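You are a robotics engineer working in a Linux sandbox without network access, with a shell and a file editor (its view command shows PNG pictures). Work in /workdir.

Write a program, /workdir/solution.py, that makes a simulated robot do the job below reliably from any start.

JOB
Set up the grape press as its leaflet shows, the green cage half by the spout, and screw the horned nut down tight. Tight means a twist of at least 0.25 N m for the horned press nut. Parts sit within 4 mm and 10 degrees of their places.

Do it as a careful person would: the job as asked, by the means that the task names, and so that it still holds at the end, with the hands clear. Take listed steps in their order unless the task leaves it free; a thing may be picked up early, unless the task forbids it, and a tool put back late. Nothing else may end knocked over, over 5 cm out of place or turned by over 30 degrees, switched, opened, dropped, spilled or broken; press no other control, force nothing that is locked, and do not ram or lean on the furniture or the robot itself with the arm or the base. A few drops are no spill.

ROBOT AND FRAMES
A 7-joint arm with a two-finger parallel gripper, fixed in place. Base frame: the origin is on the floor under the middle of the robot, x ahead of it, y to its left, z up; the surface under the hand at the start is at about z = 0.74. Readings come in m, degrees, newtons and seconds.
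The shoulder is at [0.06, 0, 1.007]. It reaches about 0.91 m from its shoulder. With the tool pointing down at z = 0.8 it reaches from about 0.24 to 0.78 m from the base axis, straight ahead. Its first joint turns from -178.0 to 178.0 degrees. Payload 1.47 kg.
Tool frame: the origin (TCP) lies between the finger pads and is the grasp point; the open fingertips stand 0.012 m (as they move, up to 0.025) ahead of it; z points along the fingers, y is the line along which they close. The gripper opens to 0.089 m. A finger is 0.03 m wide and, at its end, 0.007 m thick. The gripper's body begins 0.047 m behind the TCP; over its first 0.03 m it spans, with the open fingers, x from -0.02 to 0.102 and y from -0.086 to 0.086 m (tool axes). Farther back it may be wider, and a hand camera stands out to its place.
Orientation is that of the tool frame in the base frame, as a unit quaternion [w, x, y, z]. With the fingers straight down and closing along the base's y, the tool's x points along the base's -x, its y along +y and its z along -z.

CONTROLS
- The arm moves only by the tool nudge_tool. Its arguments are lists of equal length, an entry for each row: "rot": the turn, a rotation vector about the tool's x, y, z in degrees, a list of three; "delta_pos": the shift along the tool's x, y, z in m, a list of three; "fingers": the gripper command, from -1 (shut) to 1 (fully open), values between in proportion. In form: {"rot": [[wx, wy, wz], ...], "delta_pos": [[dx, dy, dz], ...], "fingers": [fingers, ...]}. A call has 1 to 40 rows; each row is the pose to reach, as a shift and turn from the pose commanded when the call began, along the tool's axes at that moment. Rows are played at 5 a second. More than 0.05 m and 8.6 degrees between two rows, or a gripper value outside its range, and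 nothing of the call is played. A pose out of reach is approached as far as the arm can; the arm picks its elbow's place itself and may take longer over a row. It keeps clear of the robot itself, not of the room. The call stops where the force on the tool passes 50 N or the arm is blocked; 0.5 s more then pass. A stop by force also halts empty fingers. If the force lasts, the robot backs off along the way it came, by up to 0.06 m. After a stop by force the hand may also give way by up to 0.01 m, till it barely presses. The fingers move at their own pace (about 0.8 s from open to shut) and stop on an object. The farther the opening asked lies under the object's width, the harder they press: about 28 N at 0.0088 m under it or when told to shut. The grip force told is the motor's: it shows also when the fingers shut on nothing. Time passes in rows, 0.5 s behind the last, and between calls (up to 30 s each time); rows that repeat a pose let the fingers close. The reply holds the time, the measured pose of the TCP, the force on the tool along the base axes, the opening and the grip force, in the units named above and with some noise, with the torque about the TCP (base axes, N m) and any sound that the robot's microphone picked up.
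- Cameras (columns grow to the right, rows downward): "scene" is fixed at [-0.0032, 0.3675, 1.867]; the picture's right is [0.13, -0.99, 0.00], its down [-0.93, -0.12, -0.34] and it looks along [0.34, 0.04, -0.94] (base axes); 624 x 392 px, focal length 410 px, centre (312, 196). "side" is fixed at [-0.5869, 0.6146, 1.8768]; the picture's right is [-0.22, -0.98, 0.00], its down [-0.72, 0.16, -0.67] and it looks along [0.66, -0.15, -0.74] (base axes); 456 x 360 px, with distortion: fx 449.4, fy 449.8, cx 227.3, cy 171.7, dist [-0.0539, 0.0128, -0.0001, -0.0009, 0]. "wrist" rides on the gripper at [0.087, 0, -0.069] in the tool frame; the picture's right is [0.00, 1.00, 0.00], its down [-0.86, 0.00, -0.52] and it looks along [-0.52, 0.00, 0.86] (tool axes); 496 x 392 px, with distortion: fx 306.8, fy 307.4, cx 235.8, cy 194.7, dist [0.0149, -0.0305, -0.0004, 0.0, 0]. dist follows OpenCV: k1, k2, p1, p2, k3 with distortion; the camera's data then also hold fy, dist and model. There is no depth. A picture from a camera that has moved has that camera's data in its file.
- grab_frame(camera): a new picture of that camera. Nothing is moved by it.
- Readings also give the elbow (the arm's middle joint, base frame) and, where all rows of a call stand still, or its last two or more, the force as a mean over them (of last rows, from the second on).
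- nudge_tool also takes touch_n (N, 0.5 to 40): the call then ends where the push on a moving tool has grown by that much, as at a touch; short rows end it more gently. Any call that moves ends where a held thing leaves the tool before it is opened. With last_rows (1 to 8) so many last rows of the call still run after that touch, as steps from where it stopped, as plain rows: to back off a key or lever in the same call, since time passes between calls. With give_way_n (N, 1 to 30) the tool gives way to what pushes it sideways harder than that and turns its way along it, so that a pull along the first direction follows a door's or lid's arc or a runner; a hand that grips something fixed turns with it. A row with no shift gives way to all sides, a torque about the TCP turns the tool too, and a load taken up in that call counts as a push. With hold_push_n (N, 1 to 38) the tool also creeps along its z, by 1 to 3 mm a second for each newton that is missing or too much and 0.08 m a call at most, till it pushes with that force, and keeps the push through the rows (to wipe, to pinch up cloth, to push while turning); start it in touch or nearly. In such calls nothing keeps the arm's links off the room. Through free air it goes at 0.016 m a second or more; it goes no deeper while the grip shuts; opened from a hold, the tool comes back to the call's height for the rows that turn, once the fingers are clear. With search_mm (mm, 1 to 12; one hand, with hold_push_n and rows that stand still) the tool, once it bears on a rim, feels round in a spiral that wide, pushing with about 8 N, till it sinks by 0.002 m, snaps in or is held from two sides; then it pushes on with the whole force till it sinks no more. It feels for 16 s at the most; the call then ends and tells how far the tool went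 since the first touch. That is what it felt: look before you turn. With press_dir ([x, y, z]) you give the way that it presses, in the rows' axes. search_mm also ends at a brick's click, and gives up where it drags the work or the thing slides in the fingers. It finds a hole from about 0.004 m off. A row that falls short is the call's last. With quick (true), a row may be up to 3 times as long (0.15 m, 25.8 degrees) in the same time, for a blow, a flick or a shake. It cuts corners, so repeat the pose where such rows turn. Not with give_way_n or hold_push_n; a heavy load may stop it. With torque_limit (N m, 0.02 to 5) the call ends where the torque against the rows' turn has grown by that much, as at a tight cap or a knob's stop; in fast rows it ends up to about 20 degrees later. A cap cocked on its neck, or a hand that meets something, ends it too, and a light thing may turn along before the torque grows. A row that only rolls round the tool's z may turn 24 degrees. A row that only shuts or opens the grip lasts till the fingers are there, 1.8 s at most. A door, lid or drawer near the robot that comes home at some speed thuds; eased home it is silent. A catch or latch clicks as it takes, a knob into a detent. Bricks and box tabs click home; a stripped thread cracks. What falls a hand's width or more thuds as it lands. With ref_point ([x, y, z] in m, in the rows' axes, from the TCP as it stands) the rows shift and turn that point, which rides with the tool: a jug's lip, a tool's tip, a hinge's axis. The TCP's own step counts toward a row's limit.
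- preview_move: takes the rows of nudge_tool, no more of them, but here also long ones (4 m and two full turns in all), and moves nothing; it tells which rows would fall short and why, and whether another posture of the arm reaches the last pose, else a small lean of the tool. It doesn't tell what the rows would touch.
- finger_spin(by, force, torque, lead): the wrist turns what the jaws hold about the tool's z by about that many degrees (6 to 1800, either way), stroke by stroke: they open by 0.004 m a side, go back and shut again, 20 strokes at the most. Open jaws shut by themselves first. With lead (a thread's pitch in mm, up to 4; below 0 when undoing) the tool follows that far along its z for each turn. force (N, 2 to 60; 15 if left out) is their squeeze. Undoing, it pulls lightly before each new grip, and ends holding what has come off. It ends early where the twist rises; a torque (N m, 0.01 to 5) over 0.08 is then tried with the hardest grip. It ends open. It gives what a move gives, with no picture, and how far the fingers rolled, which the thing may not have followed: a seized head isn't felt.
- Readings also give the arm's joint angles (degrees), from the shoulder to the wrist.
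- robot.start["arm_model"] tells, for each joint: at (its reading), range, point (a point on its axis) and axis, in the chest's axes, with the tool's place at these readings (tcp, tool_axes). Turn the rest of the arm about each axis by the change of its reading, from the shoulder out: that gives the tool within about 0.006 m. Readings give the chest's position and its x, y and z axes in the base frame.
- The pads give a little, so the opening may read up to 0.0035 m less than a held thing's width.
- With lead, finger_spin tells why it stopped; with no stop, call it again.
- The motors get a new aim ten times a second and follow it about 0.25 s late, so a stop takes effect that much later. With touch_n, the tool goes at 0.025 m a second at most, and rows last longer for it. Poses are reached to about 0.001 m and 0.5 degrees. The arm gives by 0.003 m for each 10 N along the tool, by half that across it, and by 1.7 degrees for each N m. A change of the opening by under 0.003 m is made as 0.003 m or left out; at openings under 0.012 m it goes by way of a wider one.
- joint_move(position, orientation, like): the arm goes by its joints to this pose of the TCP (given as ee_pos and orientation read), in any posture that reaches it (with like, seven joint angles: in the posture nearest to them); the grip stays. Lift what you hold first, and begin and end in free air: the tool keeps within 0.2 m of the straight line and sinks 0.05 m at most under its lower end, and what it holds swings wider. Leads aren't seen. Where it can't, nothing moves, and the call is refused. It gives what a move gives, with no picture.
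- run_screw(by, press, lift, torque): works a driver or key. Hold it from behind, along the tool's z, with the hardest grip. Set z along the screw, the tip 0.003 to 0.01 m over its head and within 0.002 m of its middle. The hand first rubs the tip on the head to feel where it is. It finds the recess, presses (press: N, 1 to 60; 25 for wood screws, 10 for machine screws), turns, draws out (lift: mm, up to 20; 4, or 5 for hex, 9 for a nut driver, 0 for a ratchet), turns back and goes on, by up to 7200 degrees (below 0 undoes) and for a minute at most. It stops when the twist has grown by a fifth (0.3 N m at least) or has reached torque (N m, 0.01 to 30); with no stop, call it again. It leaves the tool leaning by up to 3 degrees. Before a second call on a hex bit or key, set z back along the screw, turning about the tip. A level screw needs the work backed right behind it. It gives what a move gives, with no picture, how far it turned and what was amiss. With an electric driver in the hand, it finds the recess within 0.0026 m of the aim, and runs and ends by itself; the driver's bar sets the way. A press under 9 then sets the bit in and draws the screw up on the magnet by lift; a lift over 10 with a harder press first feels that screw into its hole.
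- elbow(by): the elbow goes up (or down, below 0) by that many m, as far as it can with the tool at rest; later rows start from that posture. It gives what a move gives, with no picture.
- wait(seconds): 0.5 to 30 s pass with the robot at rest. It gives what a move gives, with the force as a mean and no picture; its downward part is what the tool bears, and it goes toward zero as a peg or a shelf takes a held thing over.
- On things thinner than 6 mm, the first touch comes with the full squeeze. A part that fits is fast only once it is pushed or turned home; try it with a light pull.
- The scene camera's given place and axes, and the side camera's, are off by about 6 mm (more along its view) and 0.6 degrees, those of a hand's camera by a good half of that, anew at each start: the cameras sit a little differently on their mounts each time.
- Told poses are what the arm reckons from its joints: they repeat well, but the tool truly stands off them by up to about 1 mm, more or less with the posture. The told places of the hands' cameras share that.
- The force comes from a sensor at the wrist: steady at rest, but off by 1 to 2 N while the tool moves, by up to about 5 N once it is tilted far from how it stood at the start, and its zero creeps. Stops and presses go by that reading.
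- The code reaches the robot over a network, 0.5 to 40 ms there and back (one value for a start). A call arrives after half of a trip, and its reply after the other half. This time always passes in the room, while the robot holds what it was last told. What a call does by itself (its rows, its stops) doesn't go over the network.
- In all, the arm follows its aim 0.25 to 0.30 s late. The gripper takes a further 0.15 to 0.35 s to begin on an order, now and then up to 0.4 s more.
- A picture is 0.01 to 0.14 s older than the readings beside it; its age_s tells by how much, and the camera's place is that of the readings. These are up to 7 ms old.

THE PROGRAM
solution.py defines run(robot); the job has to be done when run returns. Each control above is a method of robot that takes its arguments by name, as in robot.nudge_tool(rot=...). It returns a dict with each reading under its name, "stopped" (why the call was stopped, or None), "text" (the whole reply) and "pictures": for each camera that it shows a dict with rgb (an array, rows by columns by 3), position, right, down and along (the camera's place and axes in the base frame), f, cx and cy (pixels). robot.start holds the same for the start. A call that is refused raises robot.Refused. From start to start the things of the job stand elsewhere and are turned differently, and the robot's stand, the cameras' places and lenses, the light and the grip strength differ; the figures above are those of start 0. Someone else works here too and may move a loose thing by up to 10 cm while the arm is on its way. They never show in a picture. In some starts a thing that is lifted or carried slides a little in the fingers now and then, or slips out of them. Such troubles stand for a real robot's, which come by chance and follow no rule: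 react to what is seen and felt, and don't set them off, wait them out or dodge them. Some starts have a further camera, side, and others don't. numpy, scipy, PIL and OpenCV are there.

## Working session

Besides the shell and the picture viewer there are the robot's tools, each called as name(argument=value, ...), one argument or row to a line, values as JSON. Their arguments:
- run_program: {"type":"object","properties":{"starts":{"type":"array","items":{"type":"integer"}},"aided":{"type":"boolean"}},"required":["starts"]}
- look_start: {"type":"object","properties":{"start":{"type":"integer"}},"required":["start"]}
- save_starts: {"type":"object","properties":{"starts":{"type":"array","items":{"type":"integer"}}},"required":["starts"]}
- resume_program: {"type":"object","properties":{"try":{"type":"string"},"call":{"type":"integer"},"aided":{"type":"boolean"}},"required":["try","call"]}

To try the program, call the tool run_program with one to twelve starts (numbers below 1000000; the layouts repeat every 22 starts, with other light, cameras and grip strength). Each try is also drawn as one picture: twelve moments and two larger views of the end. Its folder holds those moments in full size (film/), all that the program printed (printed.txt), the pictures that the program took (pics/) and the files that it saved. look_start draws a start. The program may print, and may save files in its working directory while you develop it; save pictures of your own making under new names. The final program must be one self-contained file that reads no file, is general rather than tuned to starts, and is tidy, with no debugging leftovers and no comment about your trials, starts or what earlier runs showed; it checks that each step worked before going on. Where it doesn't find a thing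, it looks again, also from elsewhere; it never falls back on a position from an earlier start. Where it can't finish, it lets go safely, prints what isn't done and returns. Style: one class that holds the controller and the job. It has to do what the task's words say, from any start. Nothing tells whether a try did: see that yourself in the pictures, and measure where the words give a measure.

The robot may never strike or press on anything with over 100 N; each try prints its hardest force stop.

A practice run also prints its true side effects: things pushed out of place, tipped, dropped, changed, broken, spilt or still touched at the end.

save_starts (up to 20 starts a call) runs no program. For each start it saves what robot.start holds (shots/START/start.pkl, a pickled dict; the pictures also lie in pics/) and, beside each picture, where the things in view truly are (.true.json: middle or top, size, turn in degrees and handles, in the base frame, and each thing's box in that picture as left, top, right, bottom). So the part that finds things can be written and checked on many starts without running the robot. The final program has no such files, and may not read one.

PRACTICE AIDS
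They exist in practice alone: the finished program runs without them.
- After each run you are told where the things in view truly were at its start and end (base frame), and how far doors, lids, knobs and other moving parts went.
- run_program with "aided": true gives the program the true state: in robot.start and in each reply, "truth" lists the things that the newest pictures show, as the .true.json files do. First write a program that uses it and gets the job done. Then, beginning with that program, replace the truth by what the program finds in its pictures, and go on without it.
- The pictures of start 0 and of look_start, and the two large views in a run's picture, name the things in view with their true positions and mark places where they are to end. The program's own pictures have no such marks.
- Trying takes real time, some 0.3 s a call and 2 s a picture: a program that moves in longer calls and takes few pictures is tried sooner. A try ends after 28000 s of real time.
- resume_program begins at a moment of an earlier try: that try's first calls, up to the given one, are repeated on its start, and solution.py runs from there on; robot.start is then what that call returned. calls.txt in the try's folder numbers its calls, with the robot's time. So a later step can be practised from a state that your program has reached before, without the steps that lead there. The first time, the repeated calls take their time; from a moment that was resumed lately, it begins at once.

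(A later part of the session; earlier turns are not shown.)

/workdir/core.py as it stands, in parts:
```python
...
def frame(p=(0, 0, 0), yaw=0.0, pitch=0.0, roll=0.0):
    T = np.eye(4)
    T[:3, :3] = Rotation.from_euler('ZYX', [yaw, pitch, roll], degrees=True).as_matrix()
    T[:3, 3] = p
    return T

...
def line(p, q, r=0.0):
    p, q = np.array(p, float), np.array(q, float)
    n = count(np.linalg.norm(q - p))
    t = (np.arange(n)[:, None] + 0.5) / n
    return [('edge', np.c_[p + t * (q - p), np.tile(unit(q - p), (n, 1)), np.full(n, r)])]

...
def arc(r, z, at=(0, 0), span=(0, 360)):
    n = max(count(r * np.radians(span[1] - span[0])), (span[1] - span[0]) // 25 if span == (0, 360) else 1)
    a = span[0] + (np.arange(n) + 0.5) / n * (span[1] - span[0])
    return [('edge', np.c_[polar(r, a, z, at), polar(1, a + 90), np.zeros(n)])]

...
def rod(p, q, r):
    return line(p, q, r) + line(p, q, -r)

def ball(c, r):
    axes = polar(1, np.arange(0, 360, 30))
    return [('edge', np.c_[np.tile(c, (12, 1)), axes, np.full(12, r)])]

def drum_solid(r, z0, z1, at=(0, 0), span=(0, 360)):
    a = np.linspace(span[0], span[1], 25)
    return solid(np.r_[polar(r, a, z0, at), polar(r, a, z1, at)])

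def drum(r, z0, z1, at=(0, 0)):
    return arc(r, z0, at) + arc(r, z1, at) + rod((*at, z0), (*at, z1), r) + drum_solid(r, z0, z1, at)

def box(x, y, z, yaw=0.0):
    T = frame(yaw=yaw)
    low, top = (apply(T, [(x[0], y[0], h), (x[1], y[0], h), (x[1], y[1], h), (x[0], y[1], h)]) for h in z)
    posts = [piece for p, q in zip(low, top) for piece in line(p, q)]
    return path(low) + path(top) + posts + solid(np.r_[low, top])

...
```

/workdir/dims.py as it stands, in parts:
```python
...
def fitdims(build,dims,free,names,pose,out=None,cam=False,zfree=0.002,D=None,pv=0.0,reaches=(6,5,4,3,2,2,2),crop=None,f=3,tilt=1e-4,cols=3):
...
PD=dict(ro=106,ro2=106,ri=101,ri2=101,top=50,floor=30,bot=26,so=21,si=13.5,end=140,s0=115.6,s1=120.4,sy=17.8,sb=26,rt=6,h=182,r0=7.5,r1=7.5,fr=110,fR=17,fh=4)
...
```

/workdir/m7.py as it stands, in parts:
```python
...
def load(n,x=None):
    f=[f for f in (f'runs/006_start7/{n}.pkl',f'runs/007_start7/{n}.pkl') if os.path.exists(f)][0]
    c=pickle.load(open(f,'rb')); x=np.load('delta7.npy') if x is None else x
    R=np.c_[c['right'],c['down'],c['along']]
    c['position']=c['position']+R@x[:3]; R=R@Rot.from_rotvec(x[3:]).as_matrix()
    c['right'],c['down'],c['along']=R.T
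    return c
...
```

View /workdir/v/a.png

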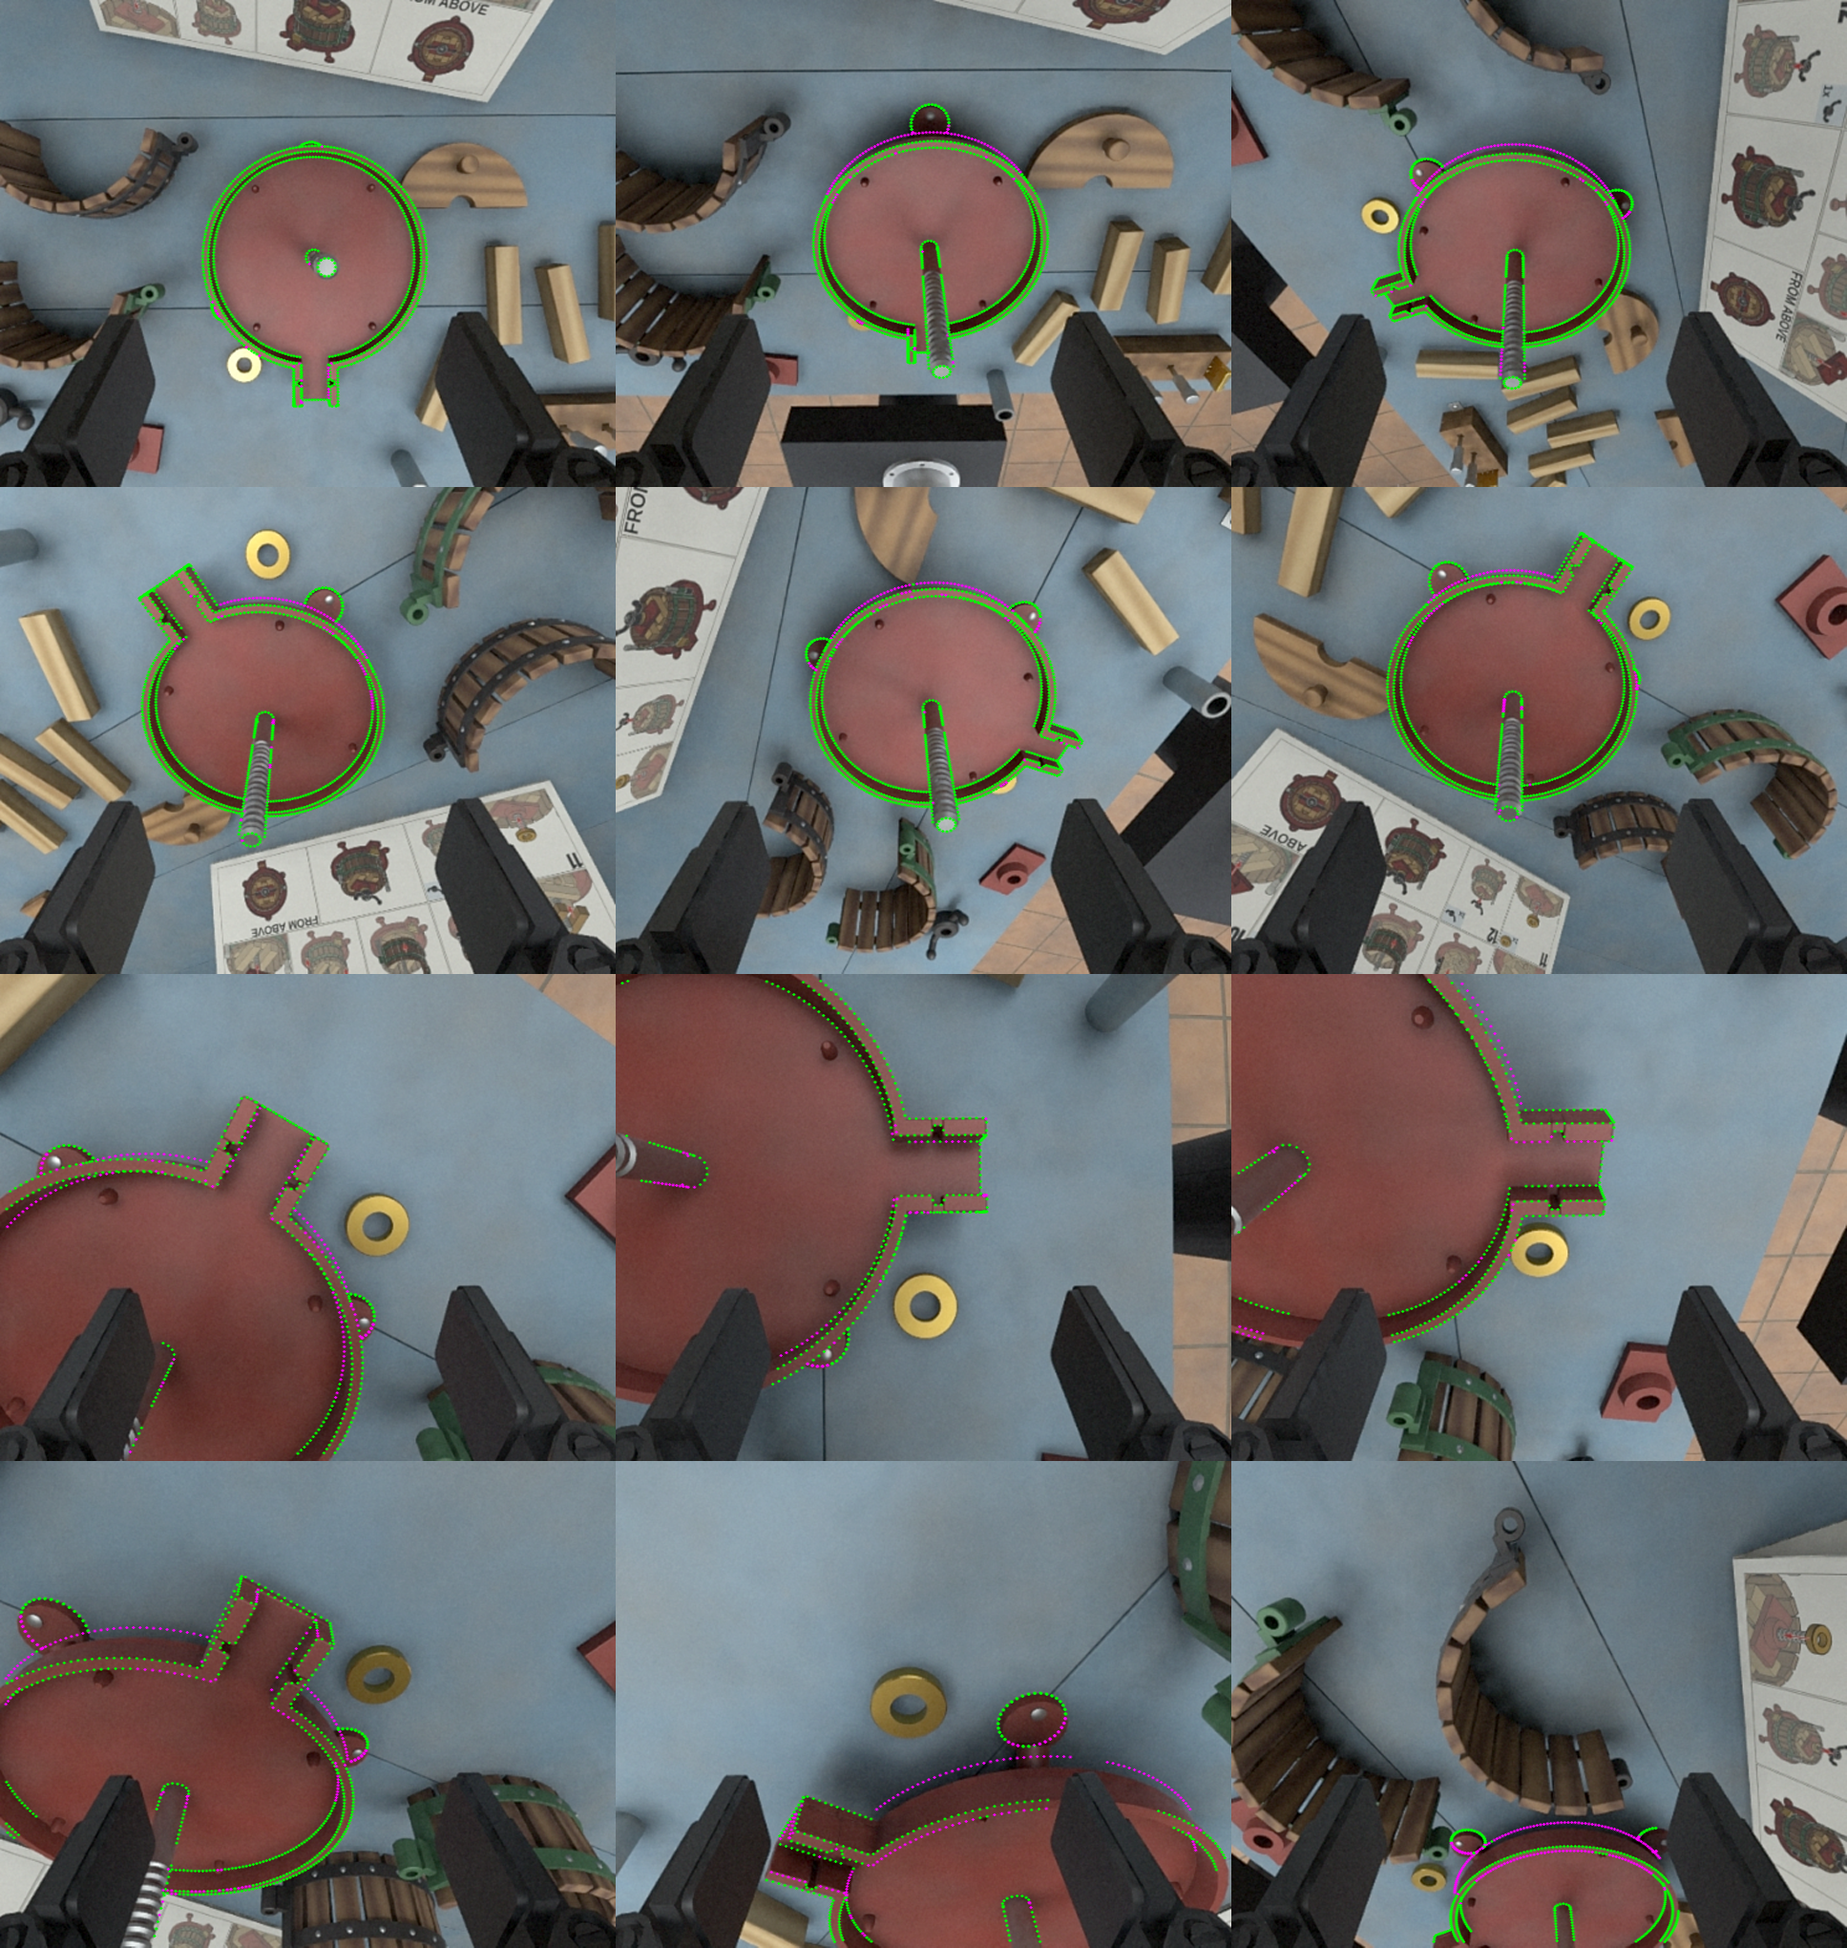

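```bash
cd /workdir; cat > dims2.py <<'E'
from dims import *
PD.update(bot=31,ro2=104,ri2=99,floor=36,top=51,sb=32,fr=106,fh=5)
D=fitdims(press,PD,{k:2 for k in PD},['base0','base1','base2','base3','base4','base5','spout0','spout1','spout2','spout3','ring0','black1'],frame((0.5296,-0.001,0.74),180),'v/a.png',cam=True,zfree=1e-6,f=1.3,pv=0.0002,reaches=(4,3,2,2,2))
np.save('D7.npy',D)
def block(d): return box((-d.l,d.l),(-d.w,d.w),(0,d.h))
for p,y in [((0.401,-0.139),-23),((0.489,-0.199),2),((0.469,-0.261),13)]:
    fitdims(block,dict(l=50,w=12,h=24),dict(l=1,w=1,h=1),['base0','base1','base2','base3','base4','base5','rack0','rack1','rack2'],frame((*p,0.74),y),D=D,pv=0.0002)
def board(d):
    a=np.degrees(np.arcsin(d.g/d.R));b=np.degrees(np.arcsin(d.g/d.r));p=[]
    for z in (0,d.t):
        p+=arc(d.R,z,span=(-90+a,90-a))+arc(d.r,z,span=(-90+b,90-b))+line((d.g,d.r,z),(d.g,d.R,z))+line((d.g,-d.r,z),(d.g,-d.R,z))
    p+=drum_solid(d.R,0,d.t,span=(-89,89))+line((d.g,d.R,0),(d.g,d.R,d.t))+line((d.g,-d.R,0),(d.g,-d.R,d.t))
    p+=arc(d.kr,d.kh,(d.k,0))+arc(d.kr,d.kl,(d.k,0))+drum_solid(d.kr,d.kl,d.kh,(d.k,0))+arc(d.nr,d.t,(d.k,0))
    return p
BD=dict(R=68,r=14,g=0.7,t=14,k=42,kr=9,kh=33,kl=27,nr=7)
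fitdims(board,BD,{k:1.5 for k in BD},['board0','board1'],frame((0.620,-0.4055,0.74),6),'v/b.png',D=D,pv=0.0002,f=4,crop=900,cols=2,zfree=1e-6)
fitdims(board,BD,{k:1.5 for k in BD},['base0','base1','base5','base4'],frame((0.579,-0.157,0.74),0),'v/c.png',D=D,pv=0.0002,f=5,crop=700,cols=2,zfree=1e-6)
E
python3 dims2.py
```

```text
pose [ 5.294e-01 -7.000e-04  7.400e-01] 179.95 [-0. -0.] support 0.79 cam [-0.38  0.26  0.35] [0.06 0.03 0.1 ]
{'ro': (105.87, 0.08), 'ro2': (103.87, 1.12), 'ri': (100.72, 0.08), 'ri2': (98.79, 0.09), 'top': (51.29, 0.2), 'floor': (36.44, 0.22), 'bot': (31.23, 1.49), 'so': (20.88, 0.06), 'si': (13.43, 0.06), 'end': (139.9, 0.12), 's0': (115.54, 0.23), 's1': (120.62, 0.2), 'sy': (17.7, 0.14), 'sb': (32.17, 0.29), 'rt': (5.4, 0.13), 'h': (182.29, 0.3), 'r0': (7.72, 0.08), 'r1': (7.78, 0.06), 'fr': (106.02, 0.15), 'fR': (16.77, 0.1), 'fh': (0.72, 0.28)}
[[-0.07, -0.32, -0.04], [0.11, -0.3, -0.3], [-0.31, 0.4, -0.21], [0.28, 0.02, 0.29], [0.26, -0.03, -0.2], [0.17, 0.15, 0.06], [0.32, 0.05, 0.13], [-0.11, 0.15, -0.07], [-0.07, -0.14, -0.15], [-0.27, 0.07, 0.15], [-0.36, -0.16, 0.18], [0.03, 0.1, -0.09]]
pose [ 0.4006 -0.1392  0.7412] -23.08 [0. 0.] support 0.86 cam [-0.  0.  0.] [-0. -0. -0.]
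{'l': (49.69, 0.12), 'w': (11.73, 0.07), 'h': (22.84, 0.19)}
[[-0.05, -0.03, 0.03], [0.02, -0.05, 0.0], [-0.03, 0.14, -0.13], [0.05, -0.09, 0.08], [0.12, 0.05, -0.07], [0.06, 0.04, 0.0], [-0.18, -0.22, -0.19], [-0.0, 0.05, 0.05], [0.01, 0.11, 0.22]]
pose [ 0.488  -0.1993  0.7409] 1.94 [-0. -0.] support 0.86 cam [0. 0. 0.] [-0.  0. -0.]
{'l': (49.43, 0.13), 'w': (11.67, 0.06), 'h': (23.07, 0.24)}
[[0.01, -0.14, 0.07], [0.01, -0.02, 0.0], [-0.05, 0.15, -0.15], [0.06, -0.09, 0.09], [0.03, 0.03, -0.02], [0.02, 0.12, -0.04], [-0.07, -0.15, -0.08], [-0.01, 0.05, 0.04], [-0.0, 0.05, 0.09]]
pose [ 0.4681 -0.2615  0.7405] 12.83 [-0.  0.] support 0.89 cam [ 0.  0. -0.] [ 0. -0. -0.]
{'l': (49.53, 0.12), 'w': (11.65, 0.06), 'h': (23.24, 0.2)}
[[-0.02, -0.11, 0.08], [0.09, 0.0, -0.06], [-0.08, 0.17, -0.2], [0.04, -0.1, 0.13], [0.0, 0.0, 0.0], [-0.03, 0.07, -0.05], [-0.06, -0.18, -0.04], [0.05, 0.04, -0.02], [0.02, 0.11, 0.16]]
pose [ 0.6186 -0.4056  0.74  ] 5.72 [ 0. -0.] support 0.76 cam [ 0.  0. -0.] [ 0.  0. -0.]
{'R': (67.81, 0.19), 'r': (13.98, 0.22), 'g': (1.16, 0.21), 't': (13.71, 0.35), 'k': (42.05, 0.28), 'kr': (8.47, 0.14), 'kh': (32.19, 0.51), 'kl': (26.8, 0.87), 'nr': (6.37, 0.37)}
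[[-0.02, -0.06, 0.06], [0.02, 0.06, -0.02]]
pose [ 0.5779 -0.1576  0.74  ] -0.06 [-0. -0.] support 0.74 cam [ 0.  0. -0.] [-0.  0.  0.]
{'R': (67.83, 0.21), 'r': (13.76, 0.26), 'g': (1.19, 0.3), 't': (13.65, 0.32), 'k': (42.27, 0.36), 'kr': (7.47, 0.26), 'kh': (31.37, 0.74), 'kl': (28.91, 0.96), 'nr': (6.22, 0.3)}
[[-0.16, -0.09, 0.01], [0.12, -0.0, -0.04], [-0.02, 0.08, -0.03], [0.07, 0.01, 0.0]]
```

View /workdir/v/b.png

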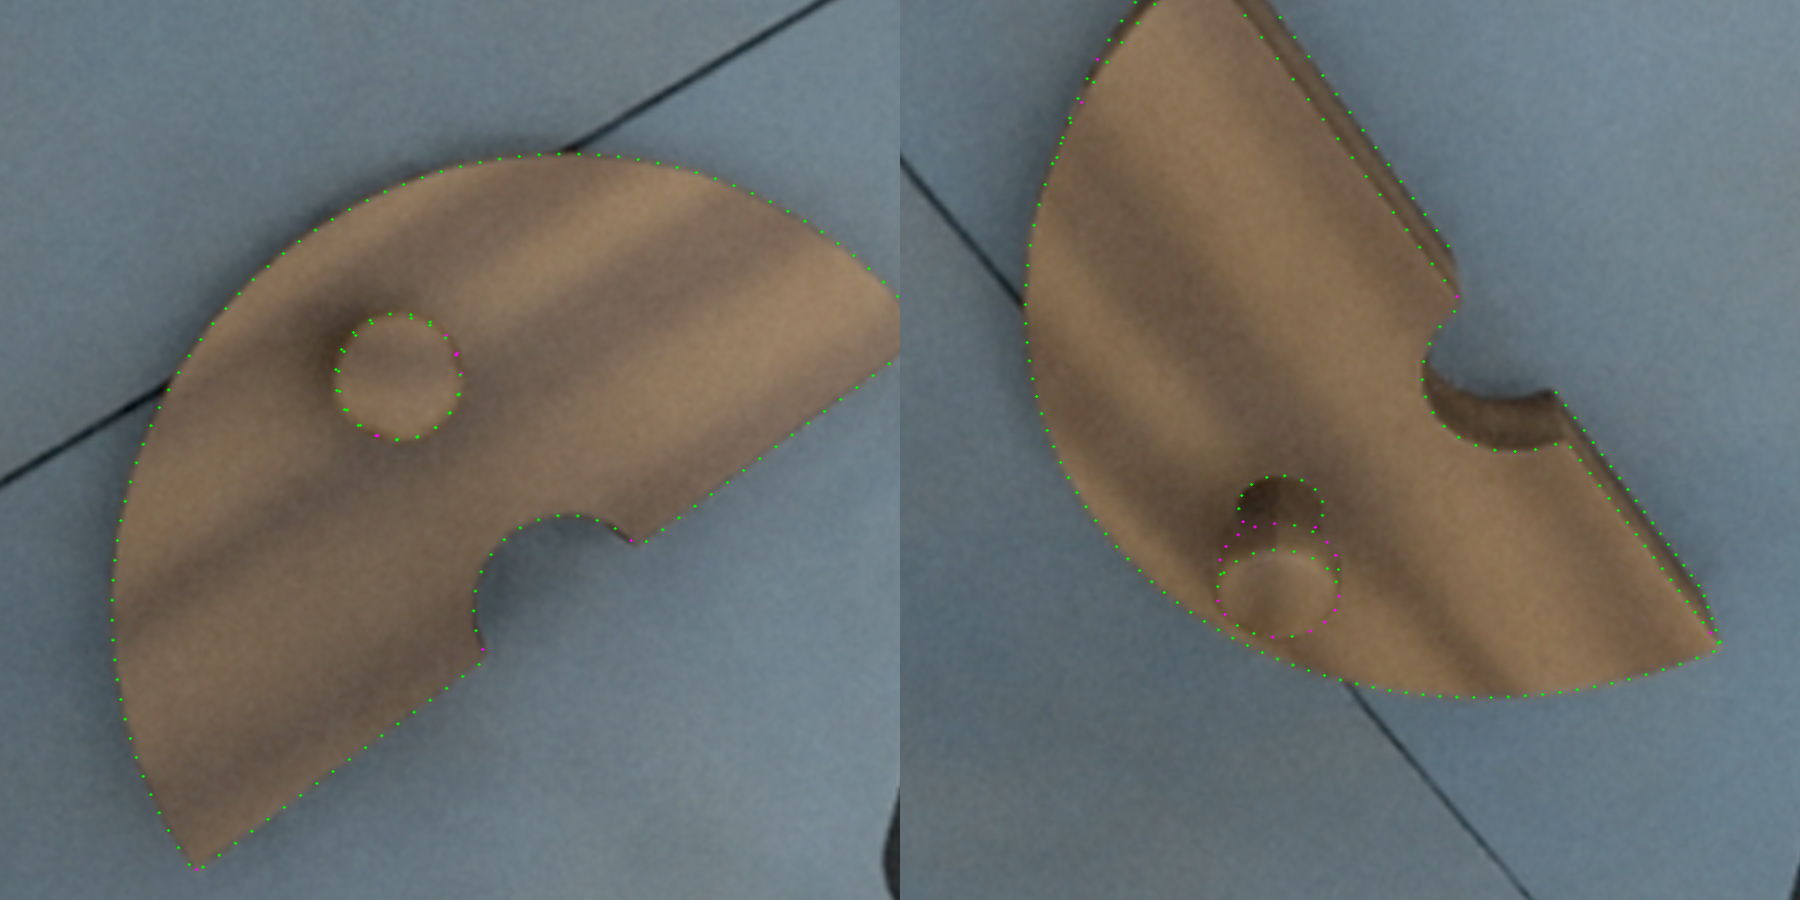

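```bash
cd /workdir; cat > dims3.py <<'E'
from dims import *
D=np.load('D7.npy')
def cage(d):
    p=[]
    for k in range(10):
        p+=box((d.ri,d.ro),(-d.w,d.w),(0,d.h),(k-4.5)*d.da)
    for z0,z1 in ((d.b0,d.b1),(d.b2,d.b3)):
        p+=arc(d.rb,z0,span=(-80,80))+arc(d.rb,z1,span=(-80,80))
    for s in (1,-1):
        c=(d.lx,s*d.ly)
        p+=drum(d.lr,d.l0,d.l1,c)+arc(d.lh,d.l1,c)
    return p
CD=dict(ri=72,ro=80,w=10,h=82,da=18,b0=11,b1=21,b2=60,b3=70,rb=82,lx=0,ly=96,lr=8,l0=45,l1=65,lh=4)
def cpose(c,yaw): return frame((*c,0.74),yaw-90)@frame((-0.037,0,0))
fr={k:2 for k in CD};fr['da']=0.2
fitdims(cage,CD,fr,['green0','green1','green2','green3','green4','base3'],cpose((0.48,0.252),-100),'v/a.png',D=D,pv=0.0002,f=2.2,crop=660,zfree=1e-6,reaches=(5,4,4,3,3,2,2,2))
CD.update(l0=20,l1=40)
fitdims(cage,CD,fr,['black0','black1','black2','black3','green3','base3'],cpose((0.617,0.223),-96),'v/b.png',D=D,pv=0.0002,f=2.2,crop=660,zfree=1e-6,reaches=(5,4,4,3,3,2,2,2))
E
python3 dims3.py;  python3 -c "
import cv2,numpy as np
cv2.imwrite('v/a.png',np.vstack([cv2.imread('v/a.png'),cv2.imread('v/b.png')[:660]]))"
```

```text
pose [0.5157 0.2448 0.74  ] 169.94 [-0. -0.] support 0.61 cam [-0. -0.  0.] [ 0. -0.  0.]
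{'ri': (72.25, 0.07), 'ro': (79.72, 0.08), 'w': (9.94, 0.03), 'h': (81.88, 0.12), 'da': (17.99, 0.02), 'b0': (8.48, 0.59), 'b1': (23.74, 0.45), 'b2': (60.27, 0.28), 'b3': (72.22, 0.3), 'rb': (82.34, 0.09), 'lx': (-0.05, 0.11), 'ly': (96.0, 0.09), 'lr': (7.95, 0.07), 'l0': (45.13, 0.35), 'l1': (65.14, 0.18), 'lh': (3.63, 0.08)}
[[-0.16, -0.01, -0.03], [0.15, -0.03, -0.25], [0.03, -0.02, 0.07], [-0.27, 0.15, -0.01], [0.14, 0.06, -0.02], [0.11, -0.14, -0.02]]
pose [0.6534 0.2183 0.74  ] 174.35 [-0.  0.] support 0.58 cam [ 0. -0.  0.] [0. 0. 0.]
{'ri': (72.38, 0.08), 'ro': (79.74, 0.08), 'w': (10.01, 0.03), 'h': (81.83, 0.12), 'da': (17.98, 0.02), 'b0': (11.77, 0.32), 'b1': (24.04, 0.34), 'b2': (60.26, 0.23), 'b3': (72.97, 0.27), 'rb': (82.44, 0.09), 'lx': (0.04, 0.14), 'ly': (95.98, 0.13), 'lr': (7.84, 0.1), 'l0': (22.8, 0.45), 'l1': (42.78, 0.25), 'lh': (3.7, 0.12)}
[[0.1, -0.15, -0.02], [0.09, 0.18, -0.12], [-0.16, 0.16, -0.1], [-0.18, -0.28, -0.28], [-0.0, 0.25, 0.07], [0.15, -0.16, 0.06]]
```

View /workdir/v/a.png

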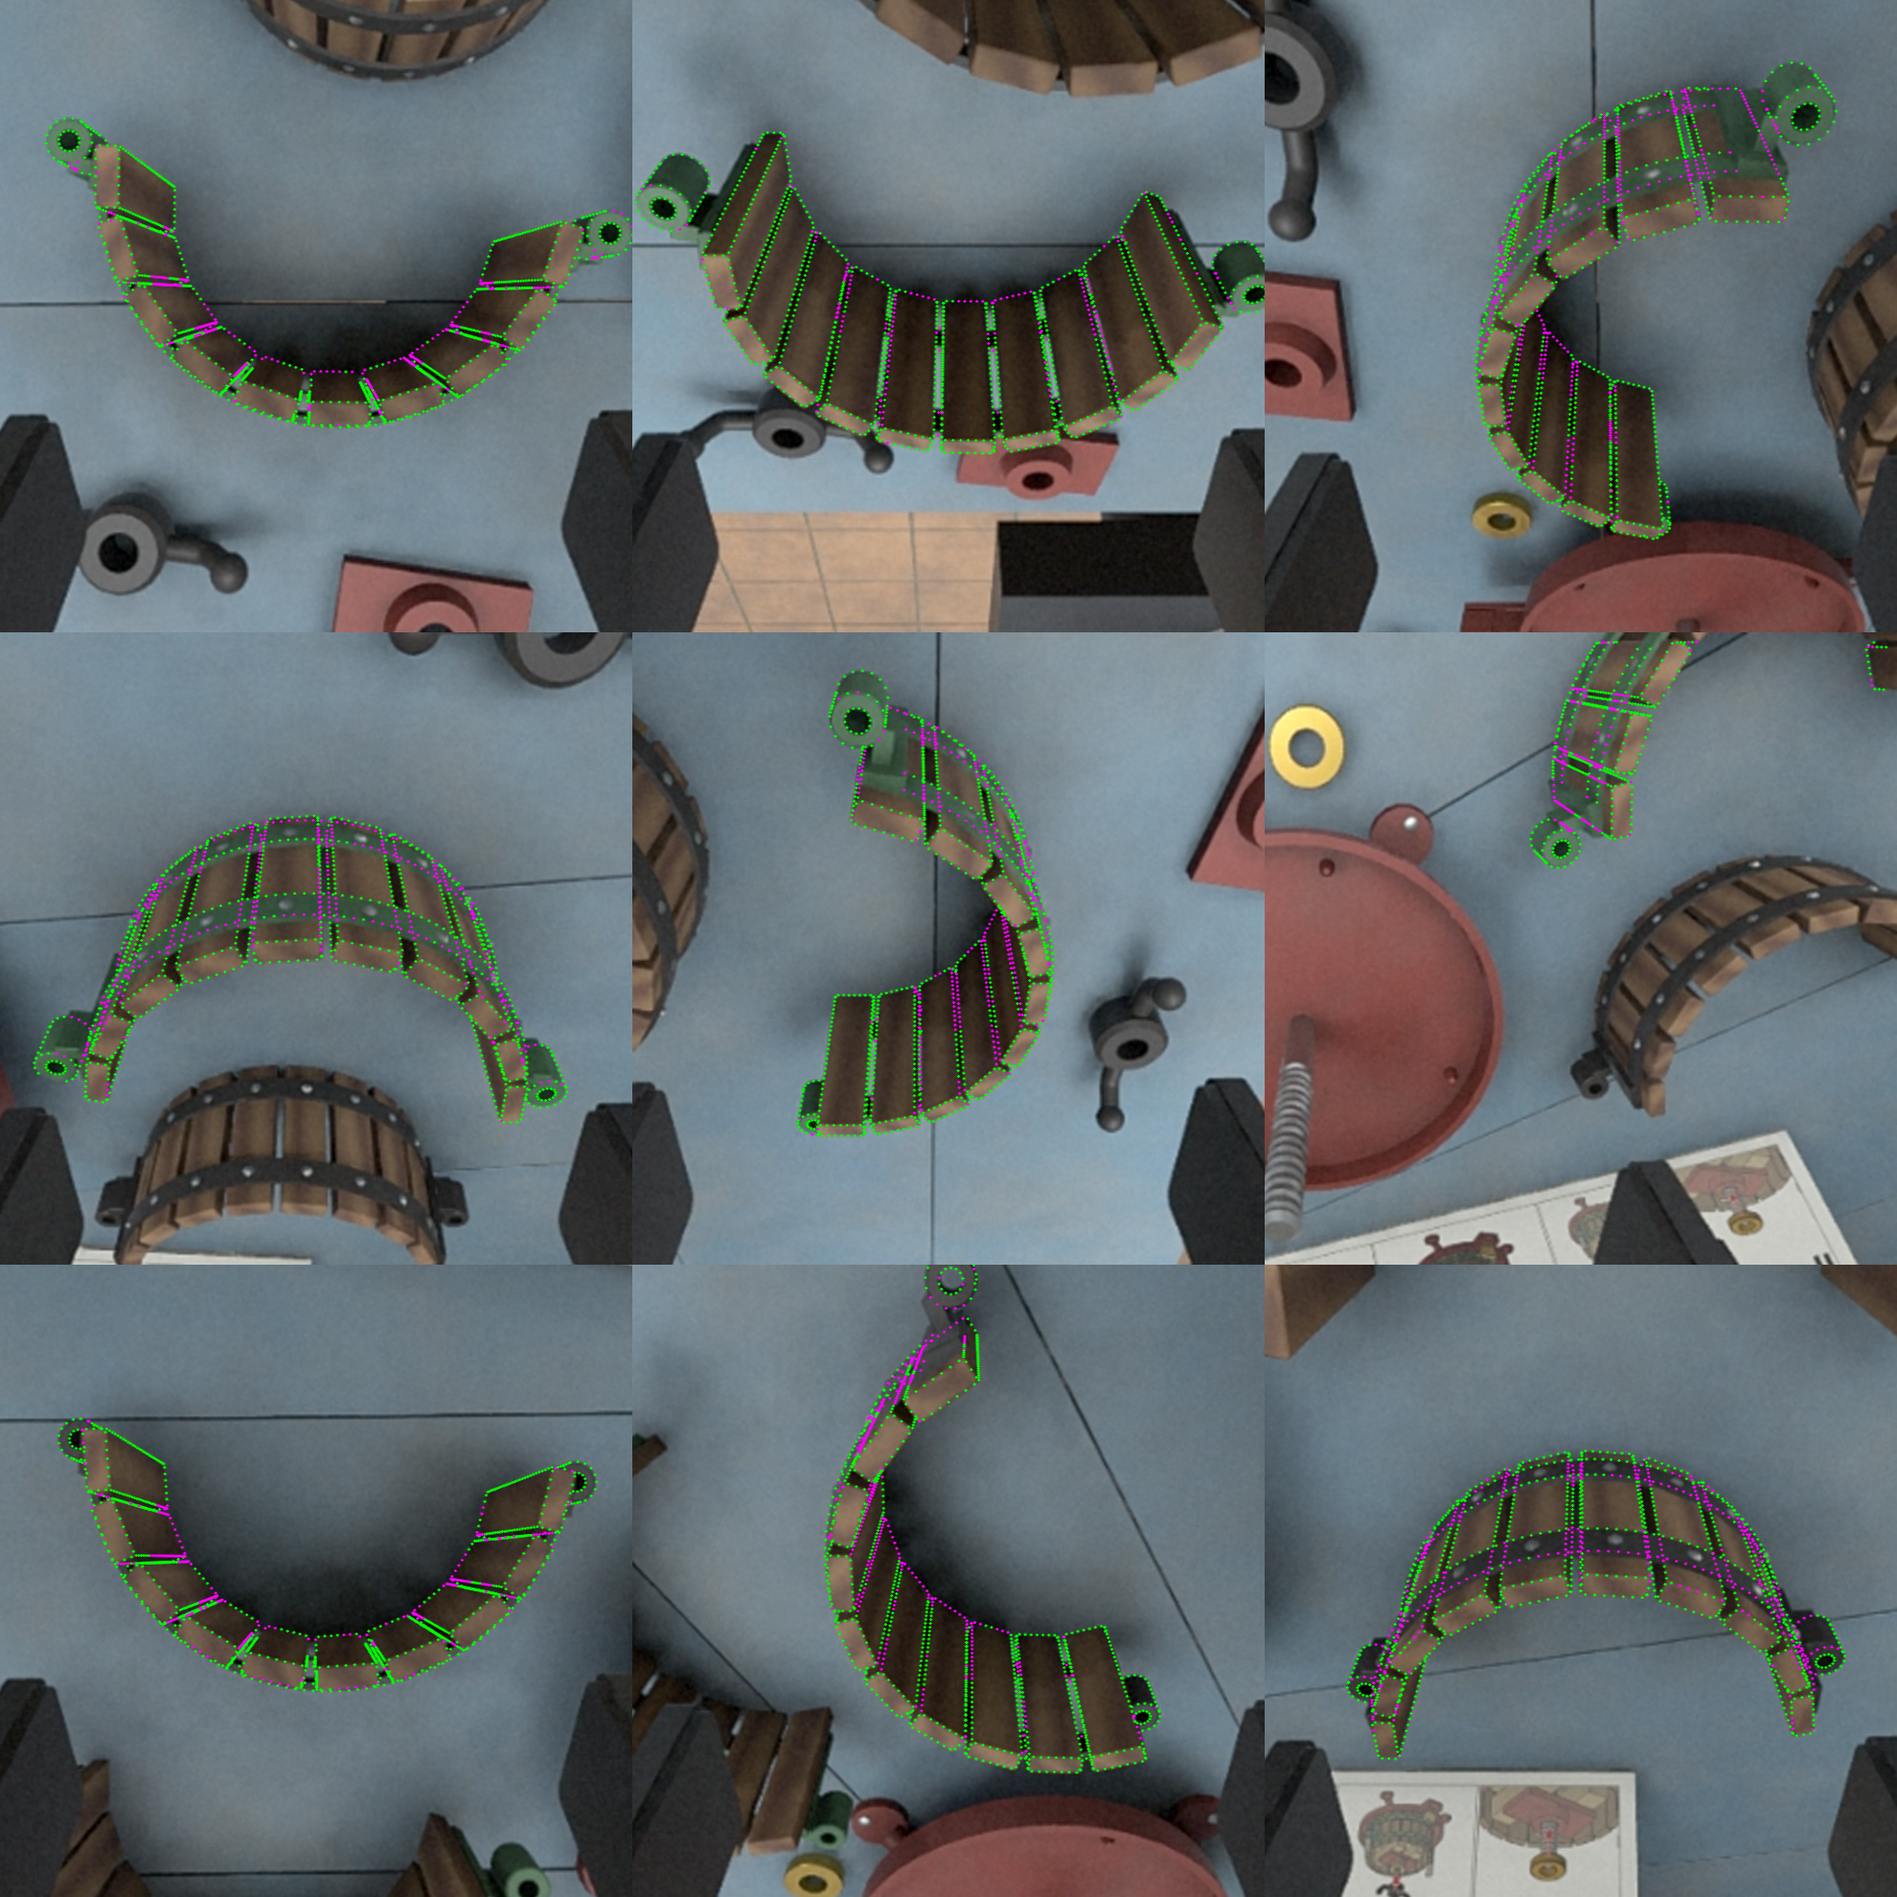

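```bash
cd /workdir; cat > dims4.py <<'E'
from dims import *
D=np.load('D7.npy')
def go(b,d,names,pose,out,**k): fitdims(b,d,{q:1.5 for q in d},names,pose,out,D=D,pv=0.0002,zfree=1e-6,reaches=(5,4,4,3,3,2,2,2),**{'f':4,'crop':480,'cols':4,**k})
def nut(d):
    p=arc(d.r,d.z0)+arc(d.r,d.z1)+rod((0,0,d.z0),(0,0,d.z1),d.r)+arc(d.rt,d.h)+arc(d.rh,d.h)+drum_solid(d.r,d.z0,d.z1)+drum_solid(d.rt,0,d.h)
    for s in (1,-1):
        p+=rod((s*19,0,d.az),(s*32,0,d.az),d.ar)+ball((s*d.bx,0,d.bz),d.br)+rod((s*38,0,d.cz),(s*42,0,d.dz),d.ar)+drum_solid(d.br*.8,d.bz-4,d.bz+4,(s*d.bx,0))
    return p
go(nut,dict(r=19,z0=2,z1=21,rt=16,h=23,rh=8.5,az=12,ar=5,bx=47,bz=32,br=7.5,cz=15,dz=21),['nut0','nut1','nut2','green3','green2','green0','green4','plate0'],frame((0.3724,0.3358,0.74),84),'v/1.png',f=2.2)
def plate(d): return box((-d.l,d.l),(-d.w,d.w),(0,d.t))+arc(d.r0,d.t)+arc(d.r,d.z1)+arc(d.rt,d.h)+arc(d.rh,d.h)+drum_solid(d.r,d.t,d.h-1)
go(plate,dict(l=42,w=24,t=9,r0=19.5,r=19.5,z1=19,rt=18.5,h=20,rh=8.7),['plate0','plate1','green0','green4'],frame((0.3313,0.2043,0.74),-99),'v/2.png',f=2.5)
def ring(d): return drum(d.r,0,d.h)+arc(d.rh,d.h)
go(ring,dict(r=18,h=9,rh=8.7),['ring0','spout0','spout1','spout3'],frame((0.4155,0.0725,0.74)),'v/3.png')
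go(ring,dict(r=12,h=60,rh=8.7),['sleeve0','base1','base4','green2'],frame((0.3085,-0.0955,0.74)),'v/4.png')
def pin(d): return arc(d.rt,d.h)+rod((0,0,d.z2),(0,0,d.h-2),d.r)+rod((0,0,d.z1),(0,0,d.z2-4),d.rn)+rod((0,0,31),(0,0,d.z1),d.rs)+arc(d.rn,d.z1)+drum_solid(d.r,d.z2,d.h)+drum_solid(d.rn,d.z1,d.z2)
go(pin,dict(rt=7.5,h=77,r=8,z2=66,z1=46,rn=6.5,rs=3),['rack0','rack1','rack2','rack3'],frame((0.3547,-0.2936,0.74)),'v/5.png',f=5)
def strainer(d): return box((-d.t,d.t),(-d.w,d.w),(d.z,d.h))+box((-d.t2,d.t2),(-d.w2,d.w2),(30,d.z))
go(strainer,dict(t=4,w=17,z=43,h=55,t2=1.8,w2=17),['rack0','rack1','rack2','rack3'],frame((0.355,-0.345,0.74),90),'v/6.png',f=5)
def rack(d): return box((-d.l,d.l),(-d.w,d.w),(0,d.h))
go(rack,dict(l=67,w=24,h=30),['rack0','rack1','rack2','rack3'],frame((0.355,-0.3,0.74),90),'v/7.png',f=2)
cv2.imwrite('v/a.png',np.vstack([cv2.imread(f'v/{k}.png') for k in (1,2,3)]))
cv2.imwrite('v/b.png',np.vstack([cv2.imread(f'v/{k}.png') for k in (4,5,6,7)]))
E
python3 dims4.py | grep -v "^\[\["
```

```text
pose [0.3721 0.336  0.74  ] 83.72 [ 0. -0.] support 0.76 cam [-0.  0. -0.] [-0. -0.  0.]
{'r': (18.97, 0.05), 'z0': (3.27, 0.3), 'z1': (20.44, 0.17), 'rt': (15.98, 0.06), 'h': (23.42, 0.16), 'rh': (8.35, 0.07), 'az': (13.44, 0.31), 'ar': (5.4, 0.08), 'bx': (46.98, 0.11), 'bz': (31.53, 0.2), 'br': (7.7, 0.07), 'cz': (16.49, 0.95), 'dz': (22.42, 0.87)}
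pose [0.3311 0.2045 0.74  ] -99.18 [-0. -0.] support 0.88 cam [-0. -0.  0.] [-0. -0. -0.]
{'l': (41.95, 0.08), 'w': (23.91, 0.07), 't': (8.96, 0.19), 'r0': (20.94, 0.07), 'r': (18.03, 0.07), 'z1': (20.02, 0.22), 'rt': (18.03, 0.07), 'h': (20.07, 0.2), 'rh': (8.93, 0.1)}
pose [0.4156 0.0723 0.74  ] 0.01 [-0. -0.] support 0.85 cam [-0.  0. -0.] [-0. -0.  0.]
{'r': (17.44, 0.07), 'h': (9.08, 0.27), 'rh': (8.61, 0.1)}
pose [ 0.3082 -0.095   0.74  ] 0.0 [-0.  0.] support 0.88 cam [-0. -0. -0.] [ 0. -0. -0.]
{'r': (11.81, 0.09), 'h': (60.35, 0.28), 'rh': (8.44, 0.17)}
pose [ 0.3548 -0.2933  0.74  ] 0.0 [-0.  0.] support 0.78 cam [-0.  0.  0.] [-0. -0.  0.]
{'rt': (6.52, 0.09), 'h': (76.54, 0.34), 'r': (7.91, 0.23), 'z2': (66.0, 1.5), 'z1': (46.65, 0.51), 'rn': (6.45, 0.22), 'rs': (3.03, 0.37)}
pose [ 0.3545 -0.3451  0.74  ] 89.93 [0. 0.] support 0.62 cam [-0.  0. -0.] [-0. -0.  0.]
{'t': (2.74, 0.09), 'w': (16.85, 0.13), 'z': (43.17, 0.32), 'h': (54.42, 0.33), 't2': (2.51, 0.18), 'w2': (17.25, 0.19)}
pose [ 0.3544 -0.2993  0.74  ] 89.98 [ 0. -0.] support 0.86 cam [-0.  0. -0.] [ 0. -0. -0.]
{'l': (67.0, 0.12), 'w': (23.95, 0.05), 'h': (29.92, 0.2)}
```

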